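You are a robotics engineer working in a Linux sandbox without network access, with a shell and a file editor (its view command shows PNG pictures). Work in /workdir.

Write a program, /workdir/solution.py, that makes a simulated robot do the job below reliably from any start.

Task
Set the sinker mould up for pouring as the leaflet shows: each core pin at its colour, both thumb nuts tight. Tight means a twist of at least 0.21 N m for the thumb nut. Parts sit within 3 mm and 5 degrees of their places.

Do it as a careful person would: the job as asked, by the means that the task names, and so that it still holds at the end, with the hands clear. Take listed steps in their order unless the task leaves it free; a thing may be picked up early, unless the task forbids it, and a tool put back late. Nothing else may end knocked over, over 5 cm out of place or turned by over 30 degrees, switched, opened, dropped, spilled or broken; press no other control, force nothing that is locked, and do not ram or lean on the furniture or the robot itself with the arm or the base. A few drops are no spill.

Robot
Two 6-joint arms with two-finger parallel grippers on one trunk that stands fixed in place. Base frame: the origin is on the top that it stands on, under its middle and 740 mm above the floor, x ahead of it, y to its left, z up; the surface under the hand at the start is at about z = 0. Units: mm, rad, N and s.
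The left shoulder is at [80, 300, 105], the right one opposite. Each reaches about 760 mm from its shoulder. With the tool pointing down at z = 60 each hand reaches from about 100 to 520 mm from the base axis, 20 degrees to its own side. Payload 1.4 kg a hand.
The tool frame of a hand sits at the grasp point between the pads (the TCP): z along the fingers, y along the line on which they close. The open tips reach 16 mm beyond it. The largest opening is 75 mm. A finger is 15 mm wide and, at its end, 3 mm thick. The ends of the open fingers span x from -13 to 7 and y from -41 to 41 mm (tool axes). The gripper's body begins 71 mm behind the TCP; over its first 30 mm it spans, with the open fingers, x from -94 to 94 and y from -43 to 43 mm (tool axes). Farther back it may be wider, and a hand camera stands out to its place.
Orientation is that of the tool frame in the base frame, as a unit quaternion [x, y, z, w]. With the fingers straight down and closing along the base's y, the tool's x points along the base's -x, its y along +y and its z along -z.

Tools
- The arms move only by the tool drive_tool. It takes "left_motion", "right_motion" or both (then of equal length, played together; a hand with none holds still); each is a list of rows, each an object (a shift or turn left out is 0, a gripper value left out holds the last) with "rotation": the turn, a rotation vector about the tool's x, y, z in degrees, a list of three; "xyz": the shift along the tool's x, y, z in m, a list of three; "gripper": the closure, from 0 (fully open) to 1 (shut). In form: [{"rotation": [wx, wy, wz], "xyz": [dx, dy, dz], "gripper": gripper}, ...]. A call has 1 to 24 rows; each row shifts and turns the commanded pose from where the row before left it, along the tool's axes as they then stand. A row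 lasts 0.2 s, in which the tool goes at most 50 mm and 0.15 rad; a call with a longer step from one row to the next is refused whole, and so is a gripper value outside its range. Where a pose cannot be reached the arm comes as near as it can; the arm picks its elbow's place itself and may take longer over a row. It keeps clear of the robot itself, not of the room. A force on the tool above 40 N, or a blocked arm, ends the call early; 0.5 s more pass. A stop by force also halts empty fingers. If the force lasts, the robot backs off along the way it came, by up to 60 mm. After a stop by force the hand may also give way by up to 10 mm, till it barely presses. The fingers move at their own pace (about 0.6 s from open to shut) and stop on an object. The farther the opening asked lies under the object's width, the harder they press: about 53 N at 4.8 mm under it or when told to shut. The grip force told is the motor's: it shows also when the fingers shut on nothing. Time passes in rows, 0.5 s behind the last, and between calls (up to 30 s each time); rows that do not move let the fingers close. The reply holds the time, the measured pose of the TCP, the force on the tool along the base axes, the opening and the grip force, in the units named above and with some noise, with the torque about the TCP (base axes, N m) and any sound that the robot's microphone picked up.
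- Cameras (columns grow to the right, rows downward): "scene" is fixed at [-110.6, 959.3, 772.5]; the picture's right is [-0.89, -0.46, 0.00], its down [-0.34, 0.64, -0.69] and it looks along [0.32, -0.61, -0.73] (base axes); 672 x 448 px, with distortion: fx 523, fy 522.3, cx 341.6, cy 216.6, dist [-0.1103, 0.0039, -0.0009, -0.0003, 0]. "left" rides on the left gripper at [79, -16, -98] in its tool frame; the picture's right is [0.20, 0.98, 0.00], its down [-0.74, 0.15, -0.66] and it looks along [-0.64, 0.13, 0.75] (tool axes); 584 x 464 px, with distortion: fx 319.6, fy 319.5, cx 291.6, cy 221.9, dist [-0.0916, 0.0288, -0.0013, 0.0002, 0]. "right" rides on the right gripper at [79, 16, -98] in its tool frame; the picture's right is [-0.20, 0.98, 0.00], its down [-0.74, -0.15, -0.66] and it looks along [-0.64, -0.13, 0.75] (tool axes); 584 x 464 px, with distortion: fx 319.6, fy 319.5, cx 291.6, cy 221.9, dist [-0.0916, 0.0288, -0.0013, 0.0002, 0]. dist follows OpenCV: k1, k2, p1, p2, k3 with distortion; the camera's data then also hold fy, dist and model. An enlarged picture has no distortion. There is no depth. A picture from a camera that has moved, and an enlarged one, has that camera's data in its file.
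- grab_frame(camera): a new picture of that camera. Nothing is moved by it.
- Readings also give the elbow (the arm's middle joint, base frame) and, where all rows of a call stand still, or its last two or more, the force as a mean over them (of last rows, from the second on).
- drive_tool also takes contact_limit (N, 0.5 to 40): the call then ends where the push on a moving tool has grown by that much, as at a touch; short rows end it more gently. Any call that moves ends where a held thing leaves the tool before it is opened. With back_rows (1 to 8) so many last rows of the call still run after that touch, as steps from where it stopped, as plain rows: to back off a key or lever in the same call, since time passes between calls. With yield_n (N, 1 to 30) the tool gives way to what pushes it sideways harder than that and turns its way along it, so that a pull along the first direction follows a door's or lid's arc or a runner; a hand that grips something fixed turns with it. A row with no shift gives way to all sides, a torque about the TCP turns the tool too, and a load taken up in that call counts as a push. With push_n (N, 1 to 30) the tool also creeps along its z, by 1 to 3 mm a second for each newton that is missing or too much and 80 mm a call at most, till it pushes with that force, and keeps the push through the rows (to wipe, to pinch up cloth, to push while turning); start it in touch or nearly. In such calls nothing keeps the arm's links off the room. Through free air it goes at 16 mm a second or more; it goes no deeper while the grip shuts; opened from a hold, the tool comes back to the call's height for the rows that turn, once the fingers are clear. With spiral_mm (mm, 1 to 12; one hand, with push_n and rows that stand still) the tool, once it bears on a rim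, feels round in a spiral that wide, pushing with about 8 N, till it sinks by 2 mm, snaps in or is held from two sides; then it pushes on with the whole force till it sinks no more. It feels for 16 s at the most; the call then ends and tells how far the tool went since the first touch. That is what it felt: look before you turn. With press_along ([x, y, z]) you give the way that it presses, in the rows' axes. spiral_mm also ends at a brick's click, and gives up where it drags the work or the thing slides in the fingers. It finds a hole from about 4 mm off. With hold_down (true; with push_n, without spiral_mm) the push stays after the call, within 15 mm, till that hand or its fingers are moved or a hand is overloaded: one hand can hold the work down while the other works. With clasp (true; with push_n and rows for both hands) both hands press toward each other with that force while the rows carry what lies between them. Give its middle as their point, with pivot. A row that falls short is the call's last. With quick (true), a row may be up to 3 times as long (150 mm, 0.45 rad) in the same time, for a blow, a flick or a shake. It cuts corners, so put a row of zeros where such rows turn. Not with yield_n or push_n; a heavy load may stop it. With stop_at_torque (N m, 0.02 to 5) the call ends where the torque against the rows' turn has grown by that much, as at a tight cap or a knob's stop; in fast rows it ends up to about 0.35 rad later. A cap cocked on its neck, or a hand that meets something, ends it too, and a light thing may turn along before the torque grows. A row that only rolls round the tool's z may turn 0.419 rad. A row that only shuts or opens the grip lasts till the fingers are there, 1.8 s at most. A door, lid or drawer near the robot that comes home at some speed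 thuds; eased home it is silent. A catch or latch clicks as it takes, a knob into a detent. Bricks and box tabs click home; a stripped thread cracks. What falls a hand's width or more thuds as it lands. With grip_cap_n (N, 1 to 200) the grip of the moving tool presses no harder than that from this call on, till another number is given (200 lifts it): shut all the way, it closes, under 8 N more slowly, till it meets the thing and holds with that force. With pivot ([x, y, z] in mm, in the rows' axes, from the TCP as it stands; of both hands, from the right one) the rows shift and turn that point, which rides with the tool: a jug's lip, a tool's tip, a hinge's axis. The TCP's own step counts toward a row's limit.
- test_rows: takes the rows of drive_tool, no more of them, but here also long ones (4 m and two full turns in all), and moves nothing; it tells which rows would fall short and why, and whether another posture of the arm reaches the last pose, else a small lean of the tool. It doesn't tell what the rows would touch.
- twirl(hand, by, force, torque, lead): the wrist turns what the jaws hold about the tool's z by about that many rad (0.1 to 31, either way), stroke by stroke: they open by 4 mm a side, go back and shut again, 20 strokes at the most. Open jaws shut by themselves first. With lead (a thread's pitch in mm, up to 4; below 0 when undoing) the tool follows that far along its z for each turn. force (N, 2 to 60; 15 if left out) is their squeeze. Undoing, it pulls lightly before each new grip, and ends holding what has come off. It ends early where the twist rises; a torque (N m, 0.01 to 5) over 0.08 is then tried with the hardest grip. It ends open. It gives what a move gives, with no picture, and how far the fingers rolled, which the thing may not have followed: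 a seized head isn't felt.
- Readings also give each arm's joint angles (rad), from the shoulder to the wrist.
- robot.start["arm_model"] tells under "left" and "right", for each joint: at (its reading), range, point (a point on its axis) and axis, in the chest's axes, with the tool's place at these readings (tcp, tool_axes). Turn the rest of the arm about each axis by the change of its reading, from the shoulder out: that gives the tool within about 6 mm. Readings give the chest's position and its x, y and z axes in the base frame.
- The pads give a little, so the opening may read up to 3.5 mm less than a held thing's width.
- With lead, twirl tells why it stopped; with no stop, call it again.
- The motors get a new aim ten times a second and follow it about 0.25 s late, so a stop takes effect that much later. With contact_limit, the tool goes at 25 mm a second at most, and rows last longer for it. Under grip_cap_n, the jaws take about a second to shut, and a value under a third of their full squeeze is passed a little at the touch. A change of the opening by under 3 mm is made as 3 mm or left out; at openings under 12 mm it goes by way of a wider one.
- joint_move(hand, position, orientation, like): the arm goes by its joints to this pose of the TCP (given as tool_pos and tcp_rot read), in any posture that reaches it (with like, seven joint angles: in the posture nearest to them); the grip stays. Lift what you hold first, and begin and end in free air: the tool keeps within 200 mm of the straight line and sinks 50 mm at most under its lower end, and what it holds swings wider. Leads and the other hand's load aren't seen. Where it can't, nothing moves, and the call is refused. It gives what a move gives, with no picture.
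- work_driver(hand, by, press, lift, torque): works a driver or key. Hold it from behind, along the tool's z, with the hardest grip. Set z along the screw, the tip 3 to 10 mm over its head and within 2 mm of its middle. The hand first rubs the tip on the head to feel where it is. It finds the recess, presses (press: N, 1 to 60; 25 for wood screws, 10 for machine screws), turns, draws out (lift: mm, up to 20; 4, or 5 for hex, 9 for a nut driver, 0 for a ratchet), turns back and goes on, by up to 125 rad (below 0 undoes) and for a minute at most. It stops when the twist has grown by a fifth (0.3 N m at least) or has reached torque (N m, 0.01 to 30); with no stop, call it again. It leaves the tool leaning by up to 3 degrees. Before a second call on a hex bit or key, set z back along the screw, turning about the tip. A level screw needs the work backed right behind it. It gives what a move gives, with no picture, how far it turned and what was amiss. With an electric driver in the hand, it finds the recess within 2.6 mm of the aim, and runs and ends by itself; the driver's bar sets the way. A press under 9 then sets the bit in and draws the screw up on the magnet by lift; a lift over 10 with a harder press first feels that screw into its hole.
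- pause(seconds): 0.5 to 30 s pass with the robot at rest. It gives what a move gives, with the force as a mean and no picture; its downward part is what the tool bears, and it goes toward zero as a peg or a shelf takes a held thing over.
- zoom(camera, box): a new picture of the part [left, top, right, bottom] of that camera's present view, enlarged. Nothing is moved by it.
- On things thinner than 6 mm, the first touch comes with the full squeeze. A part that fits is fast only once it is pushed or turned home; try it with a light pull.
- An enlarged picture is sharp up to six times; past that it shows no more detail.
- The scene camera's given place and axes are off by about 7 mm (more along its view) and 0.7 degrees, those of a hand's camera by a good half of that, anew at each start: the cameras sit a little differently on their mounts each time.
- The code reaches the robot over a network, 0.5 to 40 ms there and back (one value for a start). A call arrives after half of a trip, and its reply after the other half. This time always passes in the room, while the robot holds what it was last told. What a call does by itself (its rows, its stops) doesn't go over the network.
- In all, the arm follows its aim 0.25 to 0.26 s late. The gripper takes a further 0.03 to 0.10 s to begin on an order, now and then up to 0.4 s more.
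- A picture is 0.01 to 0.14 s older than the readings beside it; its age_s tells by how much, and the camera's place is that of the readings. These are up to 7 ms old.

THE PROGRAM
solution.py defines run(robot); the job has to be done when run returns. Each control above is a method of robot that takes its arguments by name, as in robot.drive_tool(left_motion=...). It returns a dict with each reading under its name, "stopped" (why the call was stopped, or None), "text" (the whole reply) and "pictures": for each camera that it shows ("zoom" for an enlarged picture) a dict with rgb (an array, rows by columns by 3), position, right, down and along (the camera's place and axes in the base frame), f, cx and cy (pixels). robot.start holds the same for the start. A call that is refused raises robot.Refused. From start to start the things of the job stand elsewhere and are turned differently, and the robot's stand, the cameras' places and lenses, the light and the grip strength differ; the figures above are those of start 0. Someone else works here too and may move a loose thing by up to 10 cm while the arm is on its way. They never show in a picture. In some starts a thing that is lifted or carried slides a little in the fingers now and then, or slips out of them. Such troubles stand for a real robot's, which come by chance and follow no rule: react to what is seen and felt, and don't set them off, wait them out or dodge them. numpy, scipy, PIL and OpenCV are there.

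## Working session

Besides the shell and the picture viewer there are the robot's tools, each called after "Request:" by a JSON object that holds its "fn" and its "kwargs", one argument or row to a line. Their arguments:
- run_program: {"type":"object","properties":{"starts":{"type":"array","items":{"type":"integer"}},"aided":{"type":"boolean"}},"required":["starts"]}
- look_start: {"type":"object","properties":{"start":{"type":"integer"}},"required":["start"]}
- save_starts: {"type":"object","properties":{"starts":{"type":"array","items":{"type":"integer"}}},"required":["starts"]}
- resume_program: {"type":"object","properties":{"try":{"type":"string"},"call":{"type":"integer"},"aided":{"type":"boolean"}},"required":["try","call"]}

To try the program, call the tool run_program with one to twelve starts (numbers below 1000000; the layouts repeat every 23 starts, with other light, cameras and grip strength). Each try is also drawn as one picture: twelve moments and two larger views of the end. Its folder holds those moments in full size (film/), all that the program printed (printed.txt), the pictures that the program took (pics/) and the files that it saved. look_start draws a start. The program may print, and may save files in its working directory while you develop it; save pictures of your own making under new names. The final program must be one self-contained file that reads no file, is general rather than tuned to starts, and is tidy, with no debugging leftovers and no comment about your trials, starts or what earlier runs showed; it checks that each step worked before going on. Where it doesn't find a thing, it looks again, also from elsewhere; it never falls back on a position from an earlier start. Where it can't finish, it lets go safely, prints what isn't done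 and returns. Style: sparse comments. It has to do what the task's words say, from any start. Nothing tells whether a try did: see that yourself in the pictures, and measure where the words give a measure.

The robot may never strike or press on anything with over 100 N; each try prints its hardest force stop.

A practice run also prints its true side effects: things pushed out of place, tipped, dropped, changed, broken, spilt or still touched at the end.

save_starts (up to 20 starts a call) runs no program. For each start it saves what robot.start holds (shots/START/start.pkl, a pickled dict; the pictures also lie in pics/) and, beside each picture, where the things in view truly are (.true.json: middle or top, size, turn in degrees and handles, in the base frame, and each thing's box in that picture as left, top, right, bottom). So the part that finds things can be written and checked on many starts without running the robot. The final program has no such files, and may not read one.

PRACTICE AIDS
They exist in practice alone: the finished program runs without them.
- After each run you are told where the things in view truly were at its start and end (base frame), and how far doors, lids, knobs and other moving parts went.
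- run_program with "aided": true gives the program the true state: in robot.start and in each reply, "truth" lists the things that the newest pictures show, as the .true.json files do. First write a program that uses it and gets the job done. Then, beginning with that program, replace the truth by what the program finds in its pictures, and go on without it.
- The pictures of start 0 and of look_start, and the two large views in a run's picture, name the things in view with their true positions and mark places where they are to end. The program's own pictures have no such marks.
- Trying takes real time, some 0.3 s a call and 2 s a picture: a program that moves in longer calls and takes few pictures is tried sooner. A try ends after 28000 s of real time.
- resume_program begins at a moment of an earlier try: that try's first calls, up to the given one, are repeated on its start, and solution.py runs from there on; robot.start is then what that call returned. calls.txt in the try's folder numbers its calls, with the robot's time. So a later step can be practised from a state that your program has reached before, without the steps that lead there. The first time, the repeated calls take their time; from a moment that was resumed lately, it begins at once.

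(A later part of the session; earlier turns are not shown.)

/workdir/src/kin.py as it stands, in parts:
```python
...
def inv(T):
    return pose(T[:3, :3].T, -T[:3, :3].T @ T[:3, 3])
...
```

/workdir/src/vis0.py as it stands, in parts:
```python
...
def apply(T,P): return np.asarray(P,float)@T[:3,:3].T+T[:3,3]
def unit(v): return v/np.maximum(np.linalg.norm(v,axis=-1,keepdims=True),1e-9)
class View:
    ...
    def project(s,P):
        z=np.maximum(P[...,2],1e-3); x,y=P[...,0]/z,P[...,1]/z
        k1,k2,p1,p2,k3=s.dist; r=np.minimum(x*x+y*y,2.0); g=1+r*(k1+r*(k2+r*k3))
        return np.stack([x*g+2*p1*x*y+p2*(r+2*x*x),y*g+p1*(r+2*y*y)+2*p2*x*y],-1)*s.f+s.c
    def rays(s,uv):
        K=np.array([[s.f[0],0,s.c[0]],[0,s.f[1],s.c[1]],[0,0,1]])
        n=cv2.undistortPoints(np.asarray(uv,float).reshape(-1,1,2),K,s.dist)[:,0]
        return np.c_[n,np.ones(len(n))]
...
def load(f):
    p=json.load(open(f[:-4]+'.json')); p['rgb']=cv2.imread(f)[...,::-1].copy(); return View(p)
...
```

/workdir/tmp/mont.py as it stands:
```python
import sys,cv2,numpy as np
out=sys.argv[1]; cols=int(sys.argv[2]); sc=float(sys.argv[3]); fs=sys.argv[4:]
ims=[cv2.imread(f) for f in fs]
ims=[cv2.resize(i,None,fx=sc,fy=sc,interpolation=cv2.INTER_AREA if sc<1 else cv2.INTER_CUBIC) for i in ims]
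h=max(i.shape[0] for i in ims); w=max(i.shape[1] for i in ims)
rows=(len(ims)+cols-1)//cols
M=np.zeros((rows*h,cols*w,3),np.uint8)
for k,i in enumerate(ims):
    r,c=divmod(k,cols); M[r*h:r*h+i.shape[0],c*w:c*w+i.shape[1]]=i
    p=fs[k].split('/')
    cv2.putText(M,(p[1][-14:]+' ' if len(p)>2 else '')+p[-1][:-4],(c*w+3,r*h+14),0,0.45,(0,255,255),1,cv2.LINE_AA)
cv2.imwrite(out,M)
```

Request:
{"fn": "run_program", "kwargs": {
  "starts": [2,3,5,7,9,11,12,14,15,16,19,21],
  "aided": true
}}

```text
start 2: the program ran to its end; ended at 7 s after 26 calls; force stops 1, the hardest at 45 N; side effects: none; picture: runs/009_start2/film.png
truly, at the start (base frame, mm): steel dowel middle [278.0, 477.0, 5.0], turned 180.0 degrees; steel dowel middle [245.0, 620.0, 22.0], turned 94.0 degrees; red core pin middle [191.0, 453.0, 8.0], turned -146.0 degrees; yellow core pin middle [78.0, 647.0, 6.0], turned 47.0 degrees; blue core pin middle [93.0, 502.0, 6.0], turned 14.0 degrees; mould top middle [398.0, 346.0, 8.0], turned -93.0 degrees; steel spacer middle [383.0, 213.0, 5.0], turned 11.0 degrees; steel spacer middle [435.0, 156.0, 5.0], turned 113.0 degrees; thumb nut middle [225.0, 213.0, 8.0], turned -112.0 degrees; thumb nut middle [265.0, 157.0, 8.0], turned 44.0 degrees; red sight bead middle [417.0, -180.0, 10.0], turned -90.0 degrees; large brass ring middle [352.0, -175.0, 5.0], turned -90.0 degrees; sinker mould leaflet middle [573.0, 379.0, 133.0], turned -92.0 degrees; black band middle [277.0, -185.0, 5.0], turned -90.0 degrees; orange crown middle [377.0, -95.0, 15.0], turned -90.0 degrees; lime antenna middle [382.0, 60.0, 38.0], turned -90.0 degrees
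truly, at the end (base frame, mm): yellow core pin middle [78.0, 647.0, 6.0], turned 47.0 degrees; blue core pin middle [93.0, 502.0, 6.0], turned 14.0 degrees; mould top middle [398.0, 346.0, 8.0], turned -93.0 degrees; steel spacer middle [383.0, 213.0, 5.0], turned 11.0 degrees; steel spacer middle [435.0, 156.0, 5.0], turned 113.0 degrees; thumb nut middle [265.0, 157.0, 8.0], turned 44.0 degrees; black band middle [277.0, -185.0, 5.0], turned -90.0 degrees; small steel ring middle [207.0, -170.0, 5.0], turned -90.0 degrees; large brass ring middle [352.0, -175.0, 5.0], turned -90.0 degrees; pin board middle [307.0, 585.0, 10.0], turned -89.0 degrees; red sight bead middle [417.0, -180.0, 10.0], turned -90.0 degrees; orange crown middle [377.0, -95.0, 15.0], turned -90.0 degrees

start 3: the program ran to its end; ended at 6 s after 22 calls; force stops 0; side effects: none; picture: runs/009_start3/film.png
truly, at the start (base frame, mm): steel dowel middle [551.0, 277.0, 14.0], turned 30.0 degrees; steel dowel middle [394.0, 14.0, 14.0], turned -106.0 degrees; red core pin middle [270.0, 80.0, 15.0], turned -5.0 degrees; yellow core pin middle [159.0, 236.0, 6.0], turned 140.0 degrees; blue core pin middle [106.0, 0.0, 6.0], turned 178.0 degrees; mould top middle [335.0, 312.0, 8.0], turned -9.0 degrees; steel spacer middle [452.0, 12.0, 5.0], turned -78.0 degrees; steel spacer middle [492.0, 69.0, 5.0], turned -160.0 degrees; thumb nut middle [414.0, -91.0, 8.0], turned -145.0 degrees; thumb nut middle [410.0, -214.0, 8.0], turned -32.0 degrees; lime antenna middle [432.0, -290.0, 38.0], turned -90.0 degrees; balsa belly middle [352.0, -290.0, 34.0], turned -90.0 degrees; peg board middle [354.0, -290.0, 17.0], turned -90.0 degrees; float stem middle [272.0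, -290.0, 86.0], turned -90.0 degrees; white collar middle [417.0, -375.0, 5.0], turned -90.0 degrees; pin board middle [357.0, 197.0, 10.0], turned -90.0 degrees
truly, at the end (base frame, mm): steel dowel middle [551.0, 277.0, 14.0], turned 30.0 degrees; steel dowel middle [394.0, 14.0, 14.0], turned -106.0 degrees; red core pin middle [270.0, 80.0, 15.0], turned -5.0 degrees; yellow core pin middle [159.0, 236.0, 6.0], turned 140.0 degrees; blue core pin middle [106.0, 0.0, 6.0], turned 178.0 degrees; mould top middle [335.0, 312.0, 8.0], turned -9.0 degrees; steel spacer middle [452.0, 12.0, 5.0], turned -78.0 degrees; steel spacer middle [492.0, 69.0, 5.0], turned -160.0 degrees; thumb nut middle [414.0, -91.0, 8.0], turned -145.0 degrees; thumb nut middle [410.0, -214.0, 8.0], turned -32.0 degrees; small steel ring middle [257.0, -520.0, 5.0], turned -90.0 degrees; float stem middle [272.0, -290.0, 86.0], turned -90.0 degrees; black band middle [327.0, -535.0, 5.0], turned -90.0 degrees; blue-lidded stock jar middle [-300.0, -607.0, 371.0], turned 90.0 degrees; balsa belly middle [352.0, -290.0, 34.0], turned -90.0 degrees; blue jar lid middle [-300.0, -607.0, 447.0], turned 90.0 degrees

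start 5: the program ran to its end; ended at 6 s after 23 calls; force stops 1, the hardest at 47 N; side effects: none; picture: runs/009_start5/film.png
truly, at the start (base frame, mm): steel dowel middle [163.0, 499.0, 14.0], turned -103.0 degrees; steel dowel middle [385.0, 678.0, 14.0], turned -175.0 degrees; red core pin middle [174.0, 430.0, 8.0], turned -121.0 degrees; yellow core pin middle [258.0, 600.0, 14.0], turned -2.0 degrees; blue core pin middle [113.0, 559.0, 6.0], turned -106.0 degrees; mould top middle [396.0, 366.0, 8.0], turned 79.0 degrees; steel spacer middle [400.0, 168.0, 5.0], turned 43.0 degrees; steel spacer middle [313.0, 130.0, 5.0], turned 51.0 degrees; thumb nut middle [255.0, 194.0, 8.0], turned -115.0 degrees; thumb nut middle [406.0, 219.0, 8.0], turned -114.0 degrees; red sight bead middle [417.0, -180.0, 10.0], turned -90.0 degrees; large brass ring middle [352.0, -175.0, 5.0], turned -90.0 degrees; sinker mould leaflet middle [564.0, 395.0, 133.0], turned -90.0 degrees; black band middle [277.0, -185.0, 5.0], turned -90.0 degrees; orange crown middle [377.0, -95.0, 15.0], turned -90.0 degrees; lime antenna middle [382.0, 60.0, 38.0], turned -90.0 degrees
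truly, at the end (base frame, mm): steel dowel middle [163.0, 499.0, 14.0], turned -103.0 degrees; steel dowel middle [385.0, 678.0, 14.0], turned -175.0 degrees; red core pin middle [174.0, 430.0, 8.0], turned -121.0 degrees; yellow core pin middle [258.0, 600.0, 14.0], turned -2.0 degrees; blue core pin middle [113.0, 559.0, 6.0], turned -106.0 degrees; mould top middle [396.0, 366.0, 8.0], turned 79.0 degrees; steel spacer middle [400.0, 168.0, 5.0], turned 43.0 degrees; thumb nut middle [255.0, 194.0, 8.0], turned -115.0 degrees; thumb nut middle [406.0, 219.0, 8.0], turned -114.0 degrees; small steel ring middle [207.0, -170.0, 5.0], turned -90.0 degrees; pin board middle [324.0, 558.0, 10.0], turned -91.0 degrees; orange crown middle [377.0, -95.0, 15.0], turned -90.0 degrees

start 7: the program ran to its end; ended at 6 s after 17 calls; force stops 1, the hardest at 49 N; side effects: none; picture: runs/009_start7/film.png
truly, at the start (base frame, mm): steel dowel middle [234.0, 538.0, 22.0], turned -68.0 degrees; steel dowel middle [140.0, 356.0, 14.0], turned -170.0 degrees; red core pin middle [206.0, 387.0, 15.0], turned 172.0 degrees; yellow core pin middle [107.0, 643.0, 6.0], turned -12.0 degrees; blue core pin middle [167.0, 578.0, 15.0], turned -103.0 degrees; mould top middle [399.0, 358.0, 8.0], turned -92.0 degrees; steel spacer middle [288.0, 187.0, 5.0], turned -169.0 degrees; steel spacer middle [411.0, 209.0, 5.0], turned 175.0 degrees; thumb nut middle [358.0, 211.0, 8.0], turned -81.0 degrees; thumb nut middle [130.0, 209.0, 8.0], turned -5.0 degrees; red sight bead middle [417.0, -180.0, 10.0], turned -90.0 degrees; large brass ring middle [352.0, -175.0, 5.0], turned -90.0 degrees; sinker mould leaflet middle [561.0, 385.0, 133.0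], turned -93.0 degrees; orange crown middle [377.0, -95.0, 15.0], turned -90.0 degrees; lime antenna middle [382.0, 60.0, 38.0], turned -90.0 degrees; balsa belly middle [302.0, 60.0, 34.0], turned -90.0 degrees
truly, at the end (base frame, mm): steel dowel middle [234.0, 538.0, 22.0], turned -68.0 degrees; steel dowel middle [140.0, 356.0, 14.0], turned -170.0 degrees; red core pin middle [206.0, 387.0, 15.0], turned 172.0 degrees; yellow core pin middle [107.0, 643.0, 6.0], turned -12.0 degrees; blue core pin middle [167.0, 578.0, 15.0], turned -103.0 degrees; mould top middle [399.0, 358.0, 8.0], turned -92.0 degrees; steel spacer middle [288.0, 187.0, 5.0], turned -169.0 degrees; steel spacer middle [411.0, 209.0, 5.0], turned 175.0 degrees; thumb nut middle [358.0, 211.0, 8.0], turned -81.0 degrees; thumb nut middle [130.0, 209.0, 8.0], turned -5.0 degrees; pin board middle [212.0, 568.0, 10.0], turned -103.0 degrees; black band middle [277.0, -185.0, 5.0], turned -90.0 degrees; large brass ring middle [352.0, -175.0, 5.0], turned -90.0 degrees; red sight bead middle [417.0, -180.0, 10.0], turned -90.0 degrees; orange crown middle [377.0, -95.0, 15.0], turned -90.0 degrees

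start 9: the program ran to its end; ended at 7 s after 24 calls; force stops 0; side effects: none; picture: runs/009_start9/film.png
truly, at the start (base frame, mm): steel dowel middle [421.0, 259.0, 14.0], turned 137.0 degrees; steel dowel middle [281.0, 468.0, 14.0], turned -148.0 degrees; red core pin middle [192.0, 260.0, 7.0], turned 115.0 degrees; yellow core pin middle [60.0, 452.0, 6.0], turned 106.0 degrees; blue core pin middle [194.0, 359.0, 9.0], turned 27.0 degrees; mould top middle [399.0, 134.0, 8.0], turned 66.0 degrees; steel spacer middle [431.0, -1.0, 5.0], turned -44.0 degrees; steel spacer middle [48.0, -74.0, 5.0], turned -141.0 degrees; thumb nut middle [137.0, 84.0, 8.0], turned 129.0 degrees; thumb nut middle [239.0, -14.0, 8.0], turned -178.0 degrees; orange crown middle [377.0, -295.0, 15.0], turned -90.0 degrees; white collar middle [367.0, -225.0, 5.0], turned -90.0 degrees; red sight bead middle [417.0, -380.0, 10.0], turned -90.0 degrees; pin board middle [307.0, 347.0, 10.0], turned -90.0 degrees; large brass ring middle [352.0, -375.0, 5.0], turned -90.0 degrees; lime antenna middle [382.0, -140.0, 38.0], turned -90.0 degrees
truly, at the end (base frame, mm): steel dowel middle [421.0, 259.0, 14.0], turned 137.0 degrees; steel dowel middle [281.0, 468.0, 14.0], turned -148.0 degrees; red core pin middle [192.0, 260.0, 7.0], turned 115.0 degrees; blue core pin middle [194.0, 359.0, 9.0], turned 27.0 degrees; mould top middle [399.0, 134.0, 8.0], turned 66.0 degrees; steel spacer middle [48.0, -74.0, 5.0], turned -141.0 degrees; large brass ring middle [352.0, -375.0, 5.0], turned -90.0 degrees; pin board middle [307.0, 347.0, 10.0], turned -90.0 degrees

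start 11: the program ran to its end; ended at 6 s after 21 calls; force stops 1, the hardest at 50 N; side effects: none; picture: runs/009_start11/film.png
truly, at the start (base frame, mm): steel dowel middle [174.0, 422.0, 14.0], turned 146.0 degrees; steel dowel middle [316.0, 390.0, 22.0], turned 45.0 degrees; red core pin middle [196.0, 499.0, 8.0], turned -74.0 degrees; yellow core pin middle [237.0, 658.0, 6.0], turned -95.0 degrees; blue core pin middle [89.0, 615.0, 6.0], turned -10.0 degrees; mould top middle [408.0, 373.0, 8.0], turned -93.0 degrees; steel spacer middle [401.0, 147.0, 5.0], turned 64.0 degrees; thumb nut middle [412.0, 233.0, 8.0], turned 32.0 degrees; thumb nut middle [271.0, 169.0, 8.0], turned -31.0 degrees; red sight bead middle [417.0, -180.0, 10.0], turned -90.0 degrees; large brass ring middle [352.0, -175.0, 5.0], turned -90.0 degrees; sinker mould leaflet middle [567.0, 384.0, 133.0], turned -91.0 degrees; black band middle [277.0, -185.0, 5.0], turned -90.0 degrees; orange crown middle [377.0, -95.0, 15.0], turned -90.0 degrees; small steel ring middle [207.0, -170.0, 5.0], turned -90.0 degrees; balsa belly middle [302.0, 60.0, 34.0], turned -90.0 degrees
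truly, at the end (base frame, mm): steel dowel middle [174.0, 422.0, 14.0], turned 146.0 degrees; steel dowel middle [316.0, 390.0, 22.0], turned 45.0 degrees; red core pin middle [196.0, 499.0, 8.0], turned -74.0 degrees; yellow core pin middle [237.0, 658.0, 6.0], turned -95.0 degrees; blue core pin middle [89.0, 615.0, 6.0], turned -10.0 degrees; mould top middle [408.0, 373.0, 8.0], turned -93.0 degrees; steel spacer middle [401.0, 147.0, 5.0], turned 64.0 degrees; thumb nut middle [412.0, 233.0, 8.0], turned 32.0 degrees; small steel ring middle [207.0, -170.0, 5.0], turned -90.0 degrees; red sight bead middle [417.0, -180.0, 10.0], turned -90.0 degrees; pin board middle [310.0, 563.0, 10.0], turned -93.0 degrees; orange crown middle [377.0, -95.0, 15.0], turned -90.0 degrees

start 12: the program ran to its end; ended at 6 s after 21 calls; force stops 1, the hardest at 59 N; side effects: none; picture: runs/009_start12/film.png
truly, at the start (base frame, mm): steel dowel middle [395.0, 472.0, 14.0], turned 171.0 degrees; steel dowel middle [211.0, 319.0, 22.0], turned -65.0 degrees; red core pin middle [160.0, 503.0, 10.0], turned -41.0 degrees; yellow core pin middle [140.0, 712.0, 6.0], turned 35.0 degrees; blue core pin middle [1.0, 520.0, 6.0], turned 11.0 degrees; mould top middle [331.0, 404.0, 8.0], turned -93.0 degrees; steel spacer middle [403.0, 541.0, 5.0], turned -83.0 degrees; steel spacer middle [246.0, 216.0, 5.0], turned 46.0 degrees; thumb nut middle [254.0, 283.0, 8.0], turned -22.0 degrees; thumb nut middle [343.0, 212.0, 8.0], turned -48.0 degrees; sinker mould leaflet middle [530.0, 426.0, 133.0], turned -91.0 degrees; red sight bead middle [367.0, -130.0, 10.0], turned -90.0 degrees; lime antenna middle [332.0, 110.0, 38.0], turned -90.0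 degrees; large brass ring middle [302.0, -125.0, 5.0], turned -90.0 degrees; peg board middle [254.0, 110.0, 17.0], turned -90.0 degrees; black band middle [227.0, -135.0, 5.0], turned -90.0 degrees
truly, at the end (base frame, mm): steel dowel middle [395.0, 472.0, 14.0], turned 171.0 degrees; steel dowel middle [211.0, 319.0, 22.0], turned -65.0 degrees; red core pin middle [160.0, 503.0, 10.0], turned -41.0 degrees; yellow core pin middle [140.0, 712.0, 6.0], turned 35.0 degrees; blue core pin middle [1.0, 520.0, 6.0], turned 11.0 degrees; mould top middle [331.0, 404.0, 8.0], turned -93.0 degrees; steel spacer middle [403.0, 541.0, 5.0], turned -83.0 degrees; steel spacer middle [246.0, 216.0, 5.0], turned 46.0 degrees; thumb nut middle [254.0, 283.0, 8.0], turned -22.0 degrees; thumb nut middle [343.0, 212.0, 8.0], turned -48.0 degrees; pin board middle [257.0, 597.0, 10.0], turned -90.0 degrees; large brass ring middle [302.0, -125.0, 5.0], turned -90.0 degrees; small steel ring middle [157.0, -120.0, 5.0], turned -90.0 degrees; float stem middle [172.0, 110.0, 86.0], turned -90.0 degrees

start 14: the program ran to its end; ended at 6 s after 23 calls; force stops 0; side effects: none; picture: runs/009_start14/film.png
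truly, at the start (base frame, mm): steel dowel middle [473.0, 153.0, 14.0], turned 68.0 degrees; steel dowel middle [431.0, 309.0, 14.0], turned 77.0 degrees; red core pin middle [150.0, 62.0, 6.0], turned 130.0 degrees; yellow core pin middle [224.0, 264.0, 14.0], turned 54.0 degrees; blue core pin middle [221.0, 166.0, 10.0], turned -57.0 degrees; mould top middle [446.0, -60.0, 8.0], turned 70.0 degrees; steel spacer middle [399.0, 80.0, 5.0], turned -20.0 degrees; steel spacer middle [487.0, -195.0, 5.0], turned 71.0 degrees; thumb nut middle [357.0, -149.0, 8.0], turned -91.0 degrees; thumb nut middle [202.0, -43.0, 8.0], turned -154.0 degrees; lime antenna middle [432.0, -290.0, 38.0], turned -90.0 degrees; balsa belly middle [352.0, -290.0, 34.0], turned -90.0 degrees; peg board middle [354.0, -290.0, 17.0], turned -90.0 degrees; white collar middle [417.0, -375.0, 5.0], turned -90.0 degrees; float stem middle [272.0, -290.0, 86.0], turned -90.0 degrees; pin board middle [330.0, 193.0, 10.0], turned -90.0 degrees
truly, at the end (base frame, mm): steel dowel middle [473.0, 153.0, 14.0], turned 68.0 degrees; steel dowel middle [431.0, 309.0, 14.0], turned 77.0 degrees; red core pin middle [150.0, 62.0, 6.0], turned 130.0 degrees; yellow core pin middle [224.0, 264.0, 14.0], turned 54.0 degrees; blue core pin middle [221.0, 166.0, 10.0], turned -57.0 degrees; mould top middle [446.0, -60.0, 8.0], turned 70.0 degrees; steel spacer middle [399.0, 80.0, 5.0], turned -20.0 degrees; steel spacer middle [487.0, -195.0, 5.0], turned 71.0 degrees; thumb nut middle [357.0, -149.0, 8.0], turned -91.0 degrees; thumb nut middle [202.0, -43.0, 8.0], turned -154.0 degrees; float stem middle [272.0, -290.0, 86.0], turned -90.0 degrees; blue-lidded stock jar middle [-300.0, -607.0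, 371.0], turned 90.0 degrees; balsa belly middle [352.0, -290.0, 34.0], turned -90.0 degrees; peg board middle [354.0, -290.0, 17.0], turned -90.0 degrees; blue jar lid middle [-300.0, -607.0, 447.0], turned 90.0 degrees

start 15: the program ran to its end; ended at 6 s after 15 calls; force stops 0; side effects: none; picture: runs/009_start15/film.png
truly, at the start (base frame, mm): steel dowel middle [458.0, 259.0, 14.0], turned -7.0 degrees; steel dowel middle [409.0, 469.0, 22.0], turned 34.0 degrees; red core pin middle [260.0, 403.0, 14.0], turned -90.0 degrees; yellow core pin middle [151.0, 550.0, 6.0], turned 112.0 degrees; blue core pin middle [108.0, 473.0, 6.0], turned 70.0 degrees; mould top middle [389.0, 270.0, 8.0], turned -82.0 degrees; steel spacer middle [167.0, 119.0, 5.0], turned -102.0 degrees; steel spacer middle [356.0, 72.0, 5.0], turned -7.0 degrees; thumb nut middle [218.0, 82.0, 8.0], turned -127.0 degrees; thumb nut middle [306.0, 107.0, 8.0], turned 121.0 degrees; red sight bead middle [417.0, -280.0, 10.0], turned -90.0 degrees; large brass ring middle [352.0, -275.0, 5.0], turned -90.0 degrees; orange crown middle [377.0, -195.0, 15.0], turned -90.0 degrees; black band middle [277.0, -285.0, 5.0], turned -90.0 degrees; sinker mould leaflet middle [581.0, 260.0, 133.0], turned -90.0 degrees; pin board middle [307.0, 447.0, 10.0], turned -90.0 degrees
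truly, at the end (base frame, mm): steel dowel middle [458.0, 259.0, 14.0], turned -7.0 degrees; steel dowel middle [409.0, 469.0, 22.0], turned 34.0 degrees; red core pin middle [260.0, 403.0, 14.0], turned -90.0 degrees; yellow core pin middle [151.0, 550.0, 6.0], turned 112.0 degrees; blue core pin middle [108.0, 473.0, 6.0], turned 70.0 degrees; mould top middle [389.0, 270.0, 8.0], turned -82.0 degrees; steel spacer middle [167.0, 119.0, 5.0], turned -102.0 degrees; steel spacer middle [356.0, 72.0, 5.0], turned -7.0 degrees; thumb nut middle [218.0, 82.0, 8.0], turned -127.0 degrees; thumb nut middle [306.0, 107.0, 8.0], turned 121.0 degrees; small steel ring middle [207.0, -270.0, 5.0], turned -90.0 degrees; pin board middle [307.0, 447.0, 10.0], turned -90.0 degrees; black band middle [277.0, -285.0, 5.0], turned -90.0 degrees; stock red and navy float middle [-333.0, -348.0, 302.0], turned -59.0 degrees; blue-lidded stock jar middle [-350.0, -357.0, 371.0], turned 90.0 degrees; stock red and navy float middle [-351.0, -327.0, 302.0], turned 12.0 degrees

start 16: the program ran to its end; ended at 6 s after 19 calls; force stops 0; side effects: none; picture: runs/009_start16/film.png
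truly, at the start (base frame, mm): steel dowel middle [347.0, 475.0, 22.0], turned 168.0 degrees; steel dowel middle [124.0, 255.0, 14.0], turned 147.0 degrees; red core pin middle [260.0, 435.0, 14.0], turned -91.0 degrees; yellow core pin middle [245.0, 568.0, 7.0], turned 63.0 degrees; blue core pin middle [161.0, 438.0, 6.0], turned 156.0 degrees; mould top middle [406.0, 233.0, 8.0], turned -94.0 degrees; steel spacer middle [328.0, 326.0, 5.0], turned -138.0 degrees; steel spacer middle [176.0, 185.0, 5.0], turned -94.0 degrees; thumb nut middle [261.0, 91.0, 8.0], turned -156.0 degrees; thumb nut middle [426.0, 58.0, 8.0], turned -11.0 degrees; red sight bead middle [417.0, -280.0, 10.0], turned -90.0 degrees; large brass ring middle [352.0, -275.0, 5.0], turned -90.0 degrees; orange crown middle [377.0, -195.0, 15.0], turned -90.0 degrees; black band middle [277.0, -285.0, 5.0], turned -90.0 degrees; white collar middle [367.0, -125.0, 5.0], turned -90.0 degrees; pin board middle [308.0, 479.0, 10.0], turned -91.0 degrees
truly, at the end (base frame, mm): steel dowel middle [124.0, 255.0, 14.0], turned 147.0 degrees; red core pin middle [260.0, 435.0, 14.0], turned -91.0 degrees; yellow core pin middle [245.0, 568.0, 7.0], turned 63.0 degrees; blue core pin middle [161.0, 438.0, 6.0], turned 156.0 degrees; mould top middle [406.0, 233.0, 8.0], turned -94.0 degrees; steel spacer middle [328.0, 326.0, 5.0], turned -138.0 degrees; thumb nut middle [261.0, 91.0, 8.0], turned -156.0 degrees; thumb nut middle [426.0, 58.0, 8.0], turned -11.0 degrees; pin board middle [308.0, 479.0, 10.0], turned -91.0 degrees; black band middle [277.0, -285.0, 5.0], turned -90.0 degrees

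start 19: the program ran to its end; ended at 7 s after 23 calls; force stops 0; side effects: none; picture: runs/009_start19/film.png
truly, at the start (base frame, mm): steel dowel middle [430.0, 335.0, 5.0], turned 82.0 degrees; steel dowel middle [392.0, 115.0, 14.0], turned 32.0 degrees; red core pin middle [77.0, 95.0, 6.0], turned 8.0 degrees; yellow core pin middle [278.0, 431.0, 7.0], turned 100.0 degrees; blue core pin middle [288.0, 262.0, 6.0], turned -85.0 degrees; mould top middle [324.0, 104.0, 8.0], turned -78.0 degrees; steel spacer middle [402.0, 26.0, 5.0], turned -28.0 degrees; steel spacer middle [365.0, -20.0, 5.0], turned 48.0 degrees; thumb nut middle [303.0, -48.0, 8.0], turned -72.0 degrees; thumb nut middle [278.0, -103.0, 8.0], turned -65.0 degrees; pike float leaflet middle [531.0, -315.0, 133.0], turned -90.0 degrees; orange crown middle [327.0, -345.0, 15.0], turned -90.0 degrees; white collar middle [317.0, -275.0, 5.0], turned -90.0 degrees; pin board middle [296.0, 332.0, 10.0], turned -96.0 degrees; lime antenna middle [332.0, -190.0, 38.0], turned -90.0 degrees; red sight bead middle [367.0, -430.0, 10.0], turned -90.0 degrees
truly, at the end (base frame, mm): steel dowel middle [430.0, 335.0, 5.0], turned 82.0 degrees; steel dowel middle [392.0, 115.0, 14.0], turned 32.0 degrees; red core pin middle [77.0, 95.0, 6.0], turned 8.0 degrees; yellow core pin middle [278.0, 431.0, 7.0], turned 100.0 degrees; blue core pin middle [288.0, 262.0, 6.0], turned -85.0 degrees; mould top middle [324.0, 104.0, 8.0], turned -78.0 degrees; steel spacer middle [402.0, 26.0, 5.0], turned -28.0 degrees; steel spacer middle [365.0, -20.0, 5.0], turned 48.0 degrees; thumb nut middle [303.0, -48.0, 8.0], turned -72.0 degrees; float stem middle [172.0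, -190.0, 86.0], turned -90.0 degrees; pin board middle [296.0, 332.0, 10.0], turned -96.0 degrees; peg board middle [254.0, -190.0, 17.0], turned -90.0 degrees

start 21: the program ran to its end; ended at 6 s after 23 calls; force stops 0; side effects: none; picture: runs/009_start21/film.png
truly, at the start (base frame, mm): steel dowel middle [401.0, 26.0, 14.0], turned -3.0 degrees; steel dowel middle [130.0, 274.0, 14.0], turned -137.0 degrees; red core pin middle [264.0, 335.0, 14.0], turned -108.0 degrees; yellow core pin middle [277.0, 442.0, 9.0], turned 141.0 degrees; mould top middle [373.0, 164.0, 8.0], turned 87.0 degrees; steel spacer middle [160.0, 108.0, 5.0], turned -7.0 degrees; steel spacer middle [431.0, 217.0, 5.0], turned -80.0 degrees; thumb nut middle [294.0, 17.0, 8.0], turned -82.0 degrees; thumb nut middle [399.0, -19.0, 8.0], turned -127.0 degrees; orange crown middle [377.0, -295.0, 15.0], turned -90.0 degrees; white collar middle [367.0, -225.0, 5.0], turned -90.0 degrees; pin board middle [322.0, 363.0, 10.0], turned -108.0 degrees; red sight bead middle [417.0, -380.0, 10.0], turned -90.0 degrees; large brass ring middle [352.0, -375.0, 5.0], turned -90.0 degrees; lime antenna middle [382.0, -140.0, 38.0], turned -90.0 degrees; pike float leaflet middle [581.0, -265.0, 133.0], turned -90.0 degrees
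truly, at the end (base frame, mm): steel dowel middle [401.0, 26.0, 14.0], turned -3.0 degrees; steel dowel middle [130.0, 274.0, 14.0], turned -137.0 degrees; red core pin middle [264.0, 335.0, 14.0], turned -108.0 degrees; mould top middle [373.0, 164.0, 8.0], turned 87.0 degrees; steel spacer middle [160.0, 108.0, 5.0], turned -7.0 degrees; steel spacer middle [431.0, 217.0, 5.0], turned -80.0 degrees; thumb nut middle [399.0, -19.0, 8.0], turned -127.0 degrees; pin board middle [322.0, 363.0, 10.0], turned -108.0 degrees
```

```bash
cd /workdir; for d in $(ls -d runs/* | tail -12); do echo -n "$d $(ls $d/pics/*zoom.png | wc -l); "; done; df -h /workdir | tail -1
```

```text
runs/009_start11 16; runs/009_start12 16; runs/009_start14 18; runs/009_start15 10; runs/009_start16 14; runs/009_start19 18; runs/009_start2 21; runs/009_start21 18; runs/009_start3 17; runs/009_start5 18; runs/009_start7 12; runs/009_start9 19; /dev/vda        252G  1.8G   80G   3% /
```

```bash
cd /workdir
python3 - <<'E'
import pickle
for s in (2,12):
  for l in pickle.load(open(f'/workdir/runs/009_start{s}/log.pkl','rb')):
    if l[3]['stopped']: print(l[0],l[2]['hand'],l[3]['stopped'],l[3]['right_tool_pos'],l[3]['right_joint angles'])
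E
ls runs/008_start10/film runs/009_start12/film | tr '\n' ' '; python3 tmp/mont.py tmp/m.png 3 0.9 $(ls runs/009_start12/film/* | tail -2) $(ls runs/008_start10/film/* | sed -n 7p)
```

```text
4 right stopped (right hand): the force on the tool passed its limit at 45 N (the readings are from after the stop); the commanded pose is now the measured one [258.7, -421.2, 290.5] [-0.752, -0.438, 0.0, 1.602, 1.269, 1.241, -0.152]
4 right stopped (right hand): the force on the tool passed its limit at 59 N (the readings are from after the stop); the commanded pose is now the measured one [327.4, -377.5, 294.2] [-0.449, -0.318, 0.0, 1.543, 1.169, 1.241, -0.183]
runs/008_start10/film: 00_0s.png 01_6s.png 02_12s.png 03_18s.png 04_23s.png 05_28s.png 06_34s.png 07_39s.png 08_45s.png 09_50s.png 10_56s.png 11_60s.png  runs/009_start12/film: 00_0s.png 01_0s.png 02_5s.png 03_5s.png 04_5s.png 05_5s.png 06_5s.png 07_5s.png 08_5s.png 09_5s.png 10_6s.png 11_6s.png 
```

View /workdir/tmp/m.png

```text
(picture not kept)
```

```bash
cd /workdir
cat > tmp/t.py <<'E'
import sys; sys.path.insert(0,'tmp')
from geo import *
def bp(v,uv,z):
    d=v.T[:3,:3]@v.rays([uv])[0]; return (v.T[:3,3]+d*(z-v.T[2,3])/d[2]).round()
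def tri(obs):
    A=np.zeros((3,3));b=np.zeros(3)
    for v,uv in obs:
        d=unit(v.T[:3,:3]@v.rays([uv])[0]); P=np.eye(3)-np.outer(d,d); A+=P; b+=P@v.T[:3,3]
    return np.linalg.solve(A,b).round()
S=lambda s:load(f'shots/{s}/pics/000_scene.png')
print('s0 table',bp(S(0),(570,68),0),bp(S(0),(30,283),0),'shelf foot',bp(S(0),(520,310),-740),'pole',bp(S(0),(497,143),35))
print('s2 table',bp(S(2),(52,360),0),bp(S(2),(657,435),0),bp(S(2),(145,47),0),'plate',bp(S(2),(224,289),15),bp(S(2),(317,332),15))
print('s6 shelf foot',bp(S(6),(1203-672,668-448),-740),'table',bp(S(6),(1184-672,459-448),0),'pole',bp(S(6),(1110-672,542-448),35))
print('pole knee',tri([(S(17),(82/.75,(831-672)/.75)),(S(21),((1083-1008)/.75,(853-672)/.75)),(S(7),(1836-1344,497-448))]))
print('pole base',tri([(S(17),(212/.75,(958-672)/.75)),(S(0),(498,138)),(S(14),((654-504)/.75,(543-336)/.75))]))
rows=[]
for s in (2,3,5,7,9,11,12,14,15,16,19,21):
    d=f'runs/009_start{s}'; V=[load(f) for f in sorted(glob.glob(d+'/pics/*zoom.png'))]
    th={(t['name'],tuple(t['centre'])) for l in pickle.load(open(d+'/log.pkl','rb')) for t in l[3].get('truth',[])}
    row=[]
    for kind,n in(('dowel',2),('spacer',2),('thumb',2),('yellow',1)):
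        c=[c for k,c in th if kind in k]
        for i in range(n):
            im=np.zeros((110,110,3),np.uint8)
            if i<len(c):
                v=min(V,key=lambda v:np.abs((v.project(apply(inv(v.T),c[i]))-[336,224])/[336,224]).max()); uv=v.project(apply(inv(v.T),c[i]))
                k=200 if kind=='yellow' else 110
                im=cv2.resize(cv2.getRectSubPix(v.rgb[...,::-1].copy(),(k,k),tuple(map(float,uv))),(110,110),interpolation=cv2.INTER_AREA)
            row.append(im)
    rows.append(np.hstack(row))
cv2.imwrite('tmp/m.png',cv2.resize(np.hstack([np.vstack(rows[:6]),np.vstack(rows[6:])]),None,fx=1.2,fy=1.2))
E
python3 tmp/t.py
```

```text
s0 table [ -87. -521.    0.] [668. 738.   0.] shelf foot [-202. -198. -740.] pole [  5. -25.  35.]
s2 table [-130.  738.    0.] [-114. -484.    0.] [667. 763.   0.] plate [ 66. 413.  15.] [  6. 210.  15.]
s6 shelf foot [-404. -314. -740.] table [-155. -423.    0.] pole [-1. 21. 35.]
pole knee [-141.   32.  511.]
pole base [ 0. -8. 61.]
```

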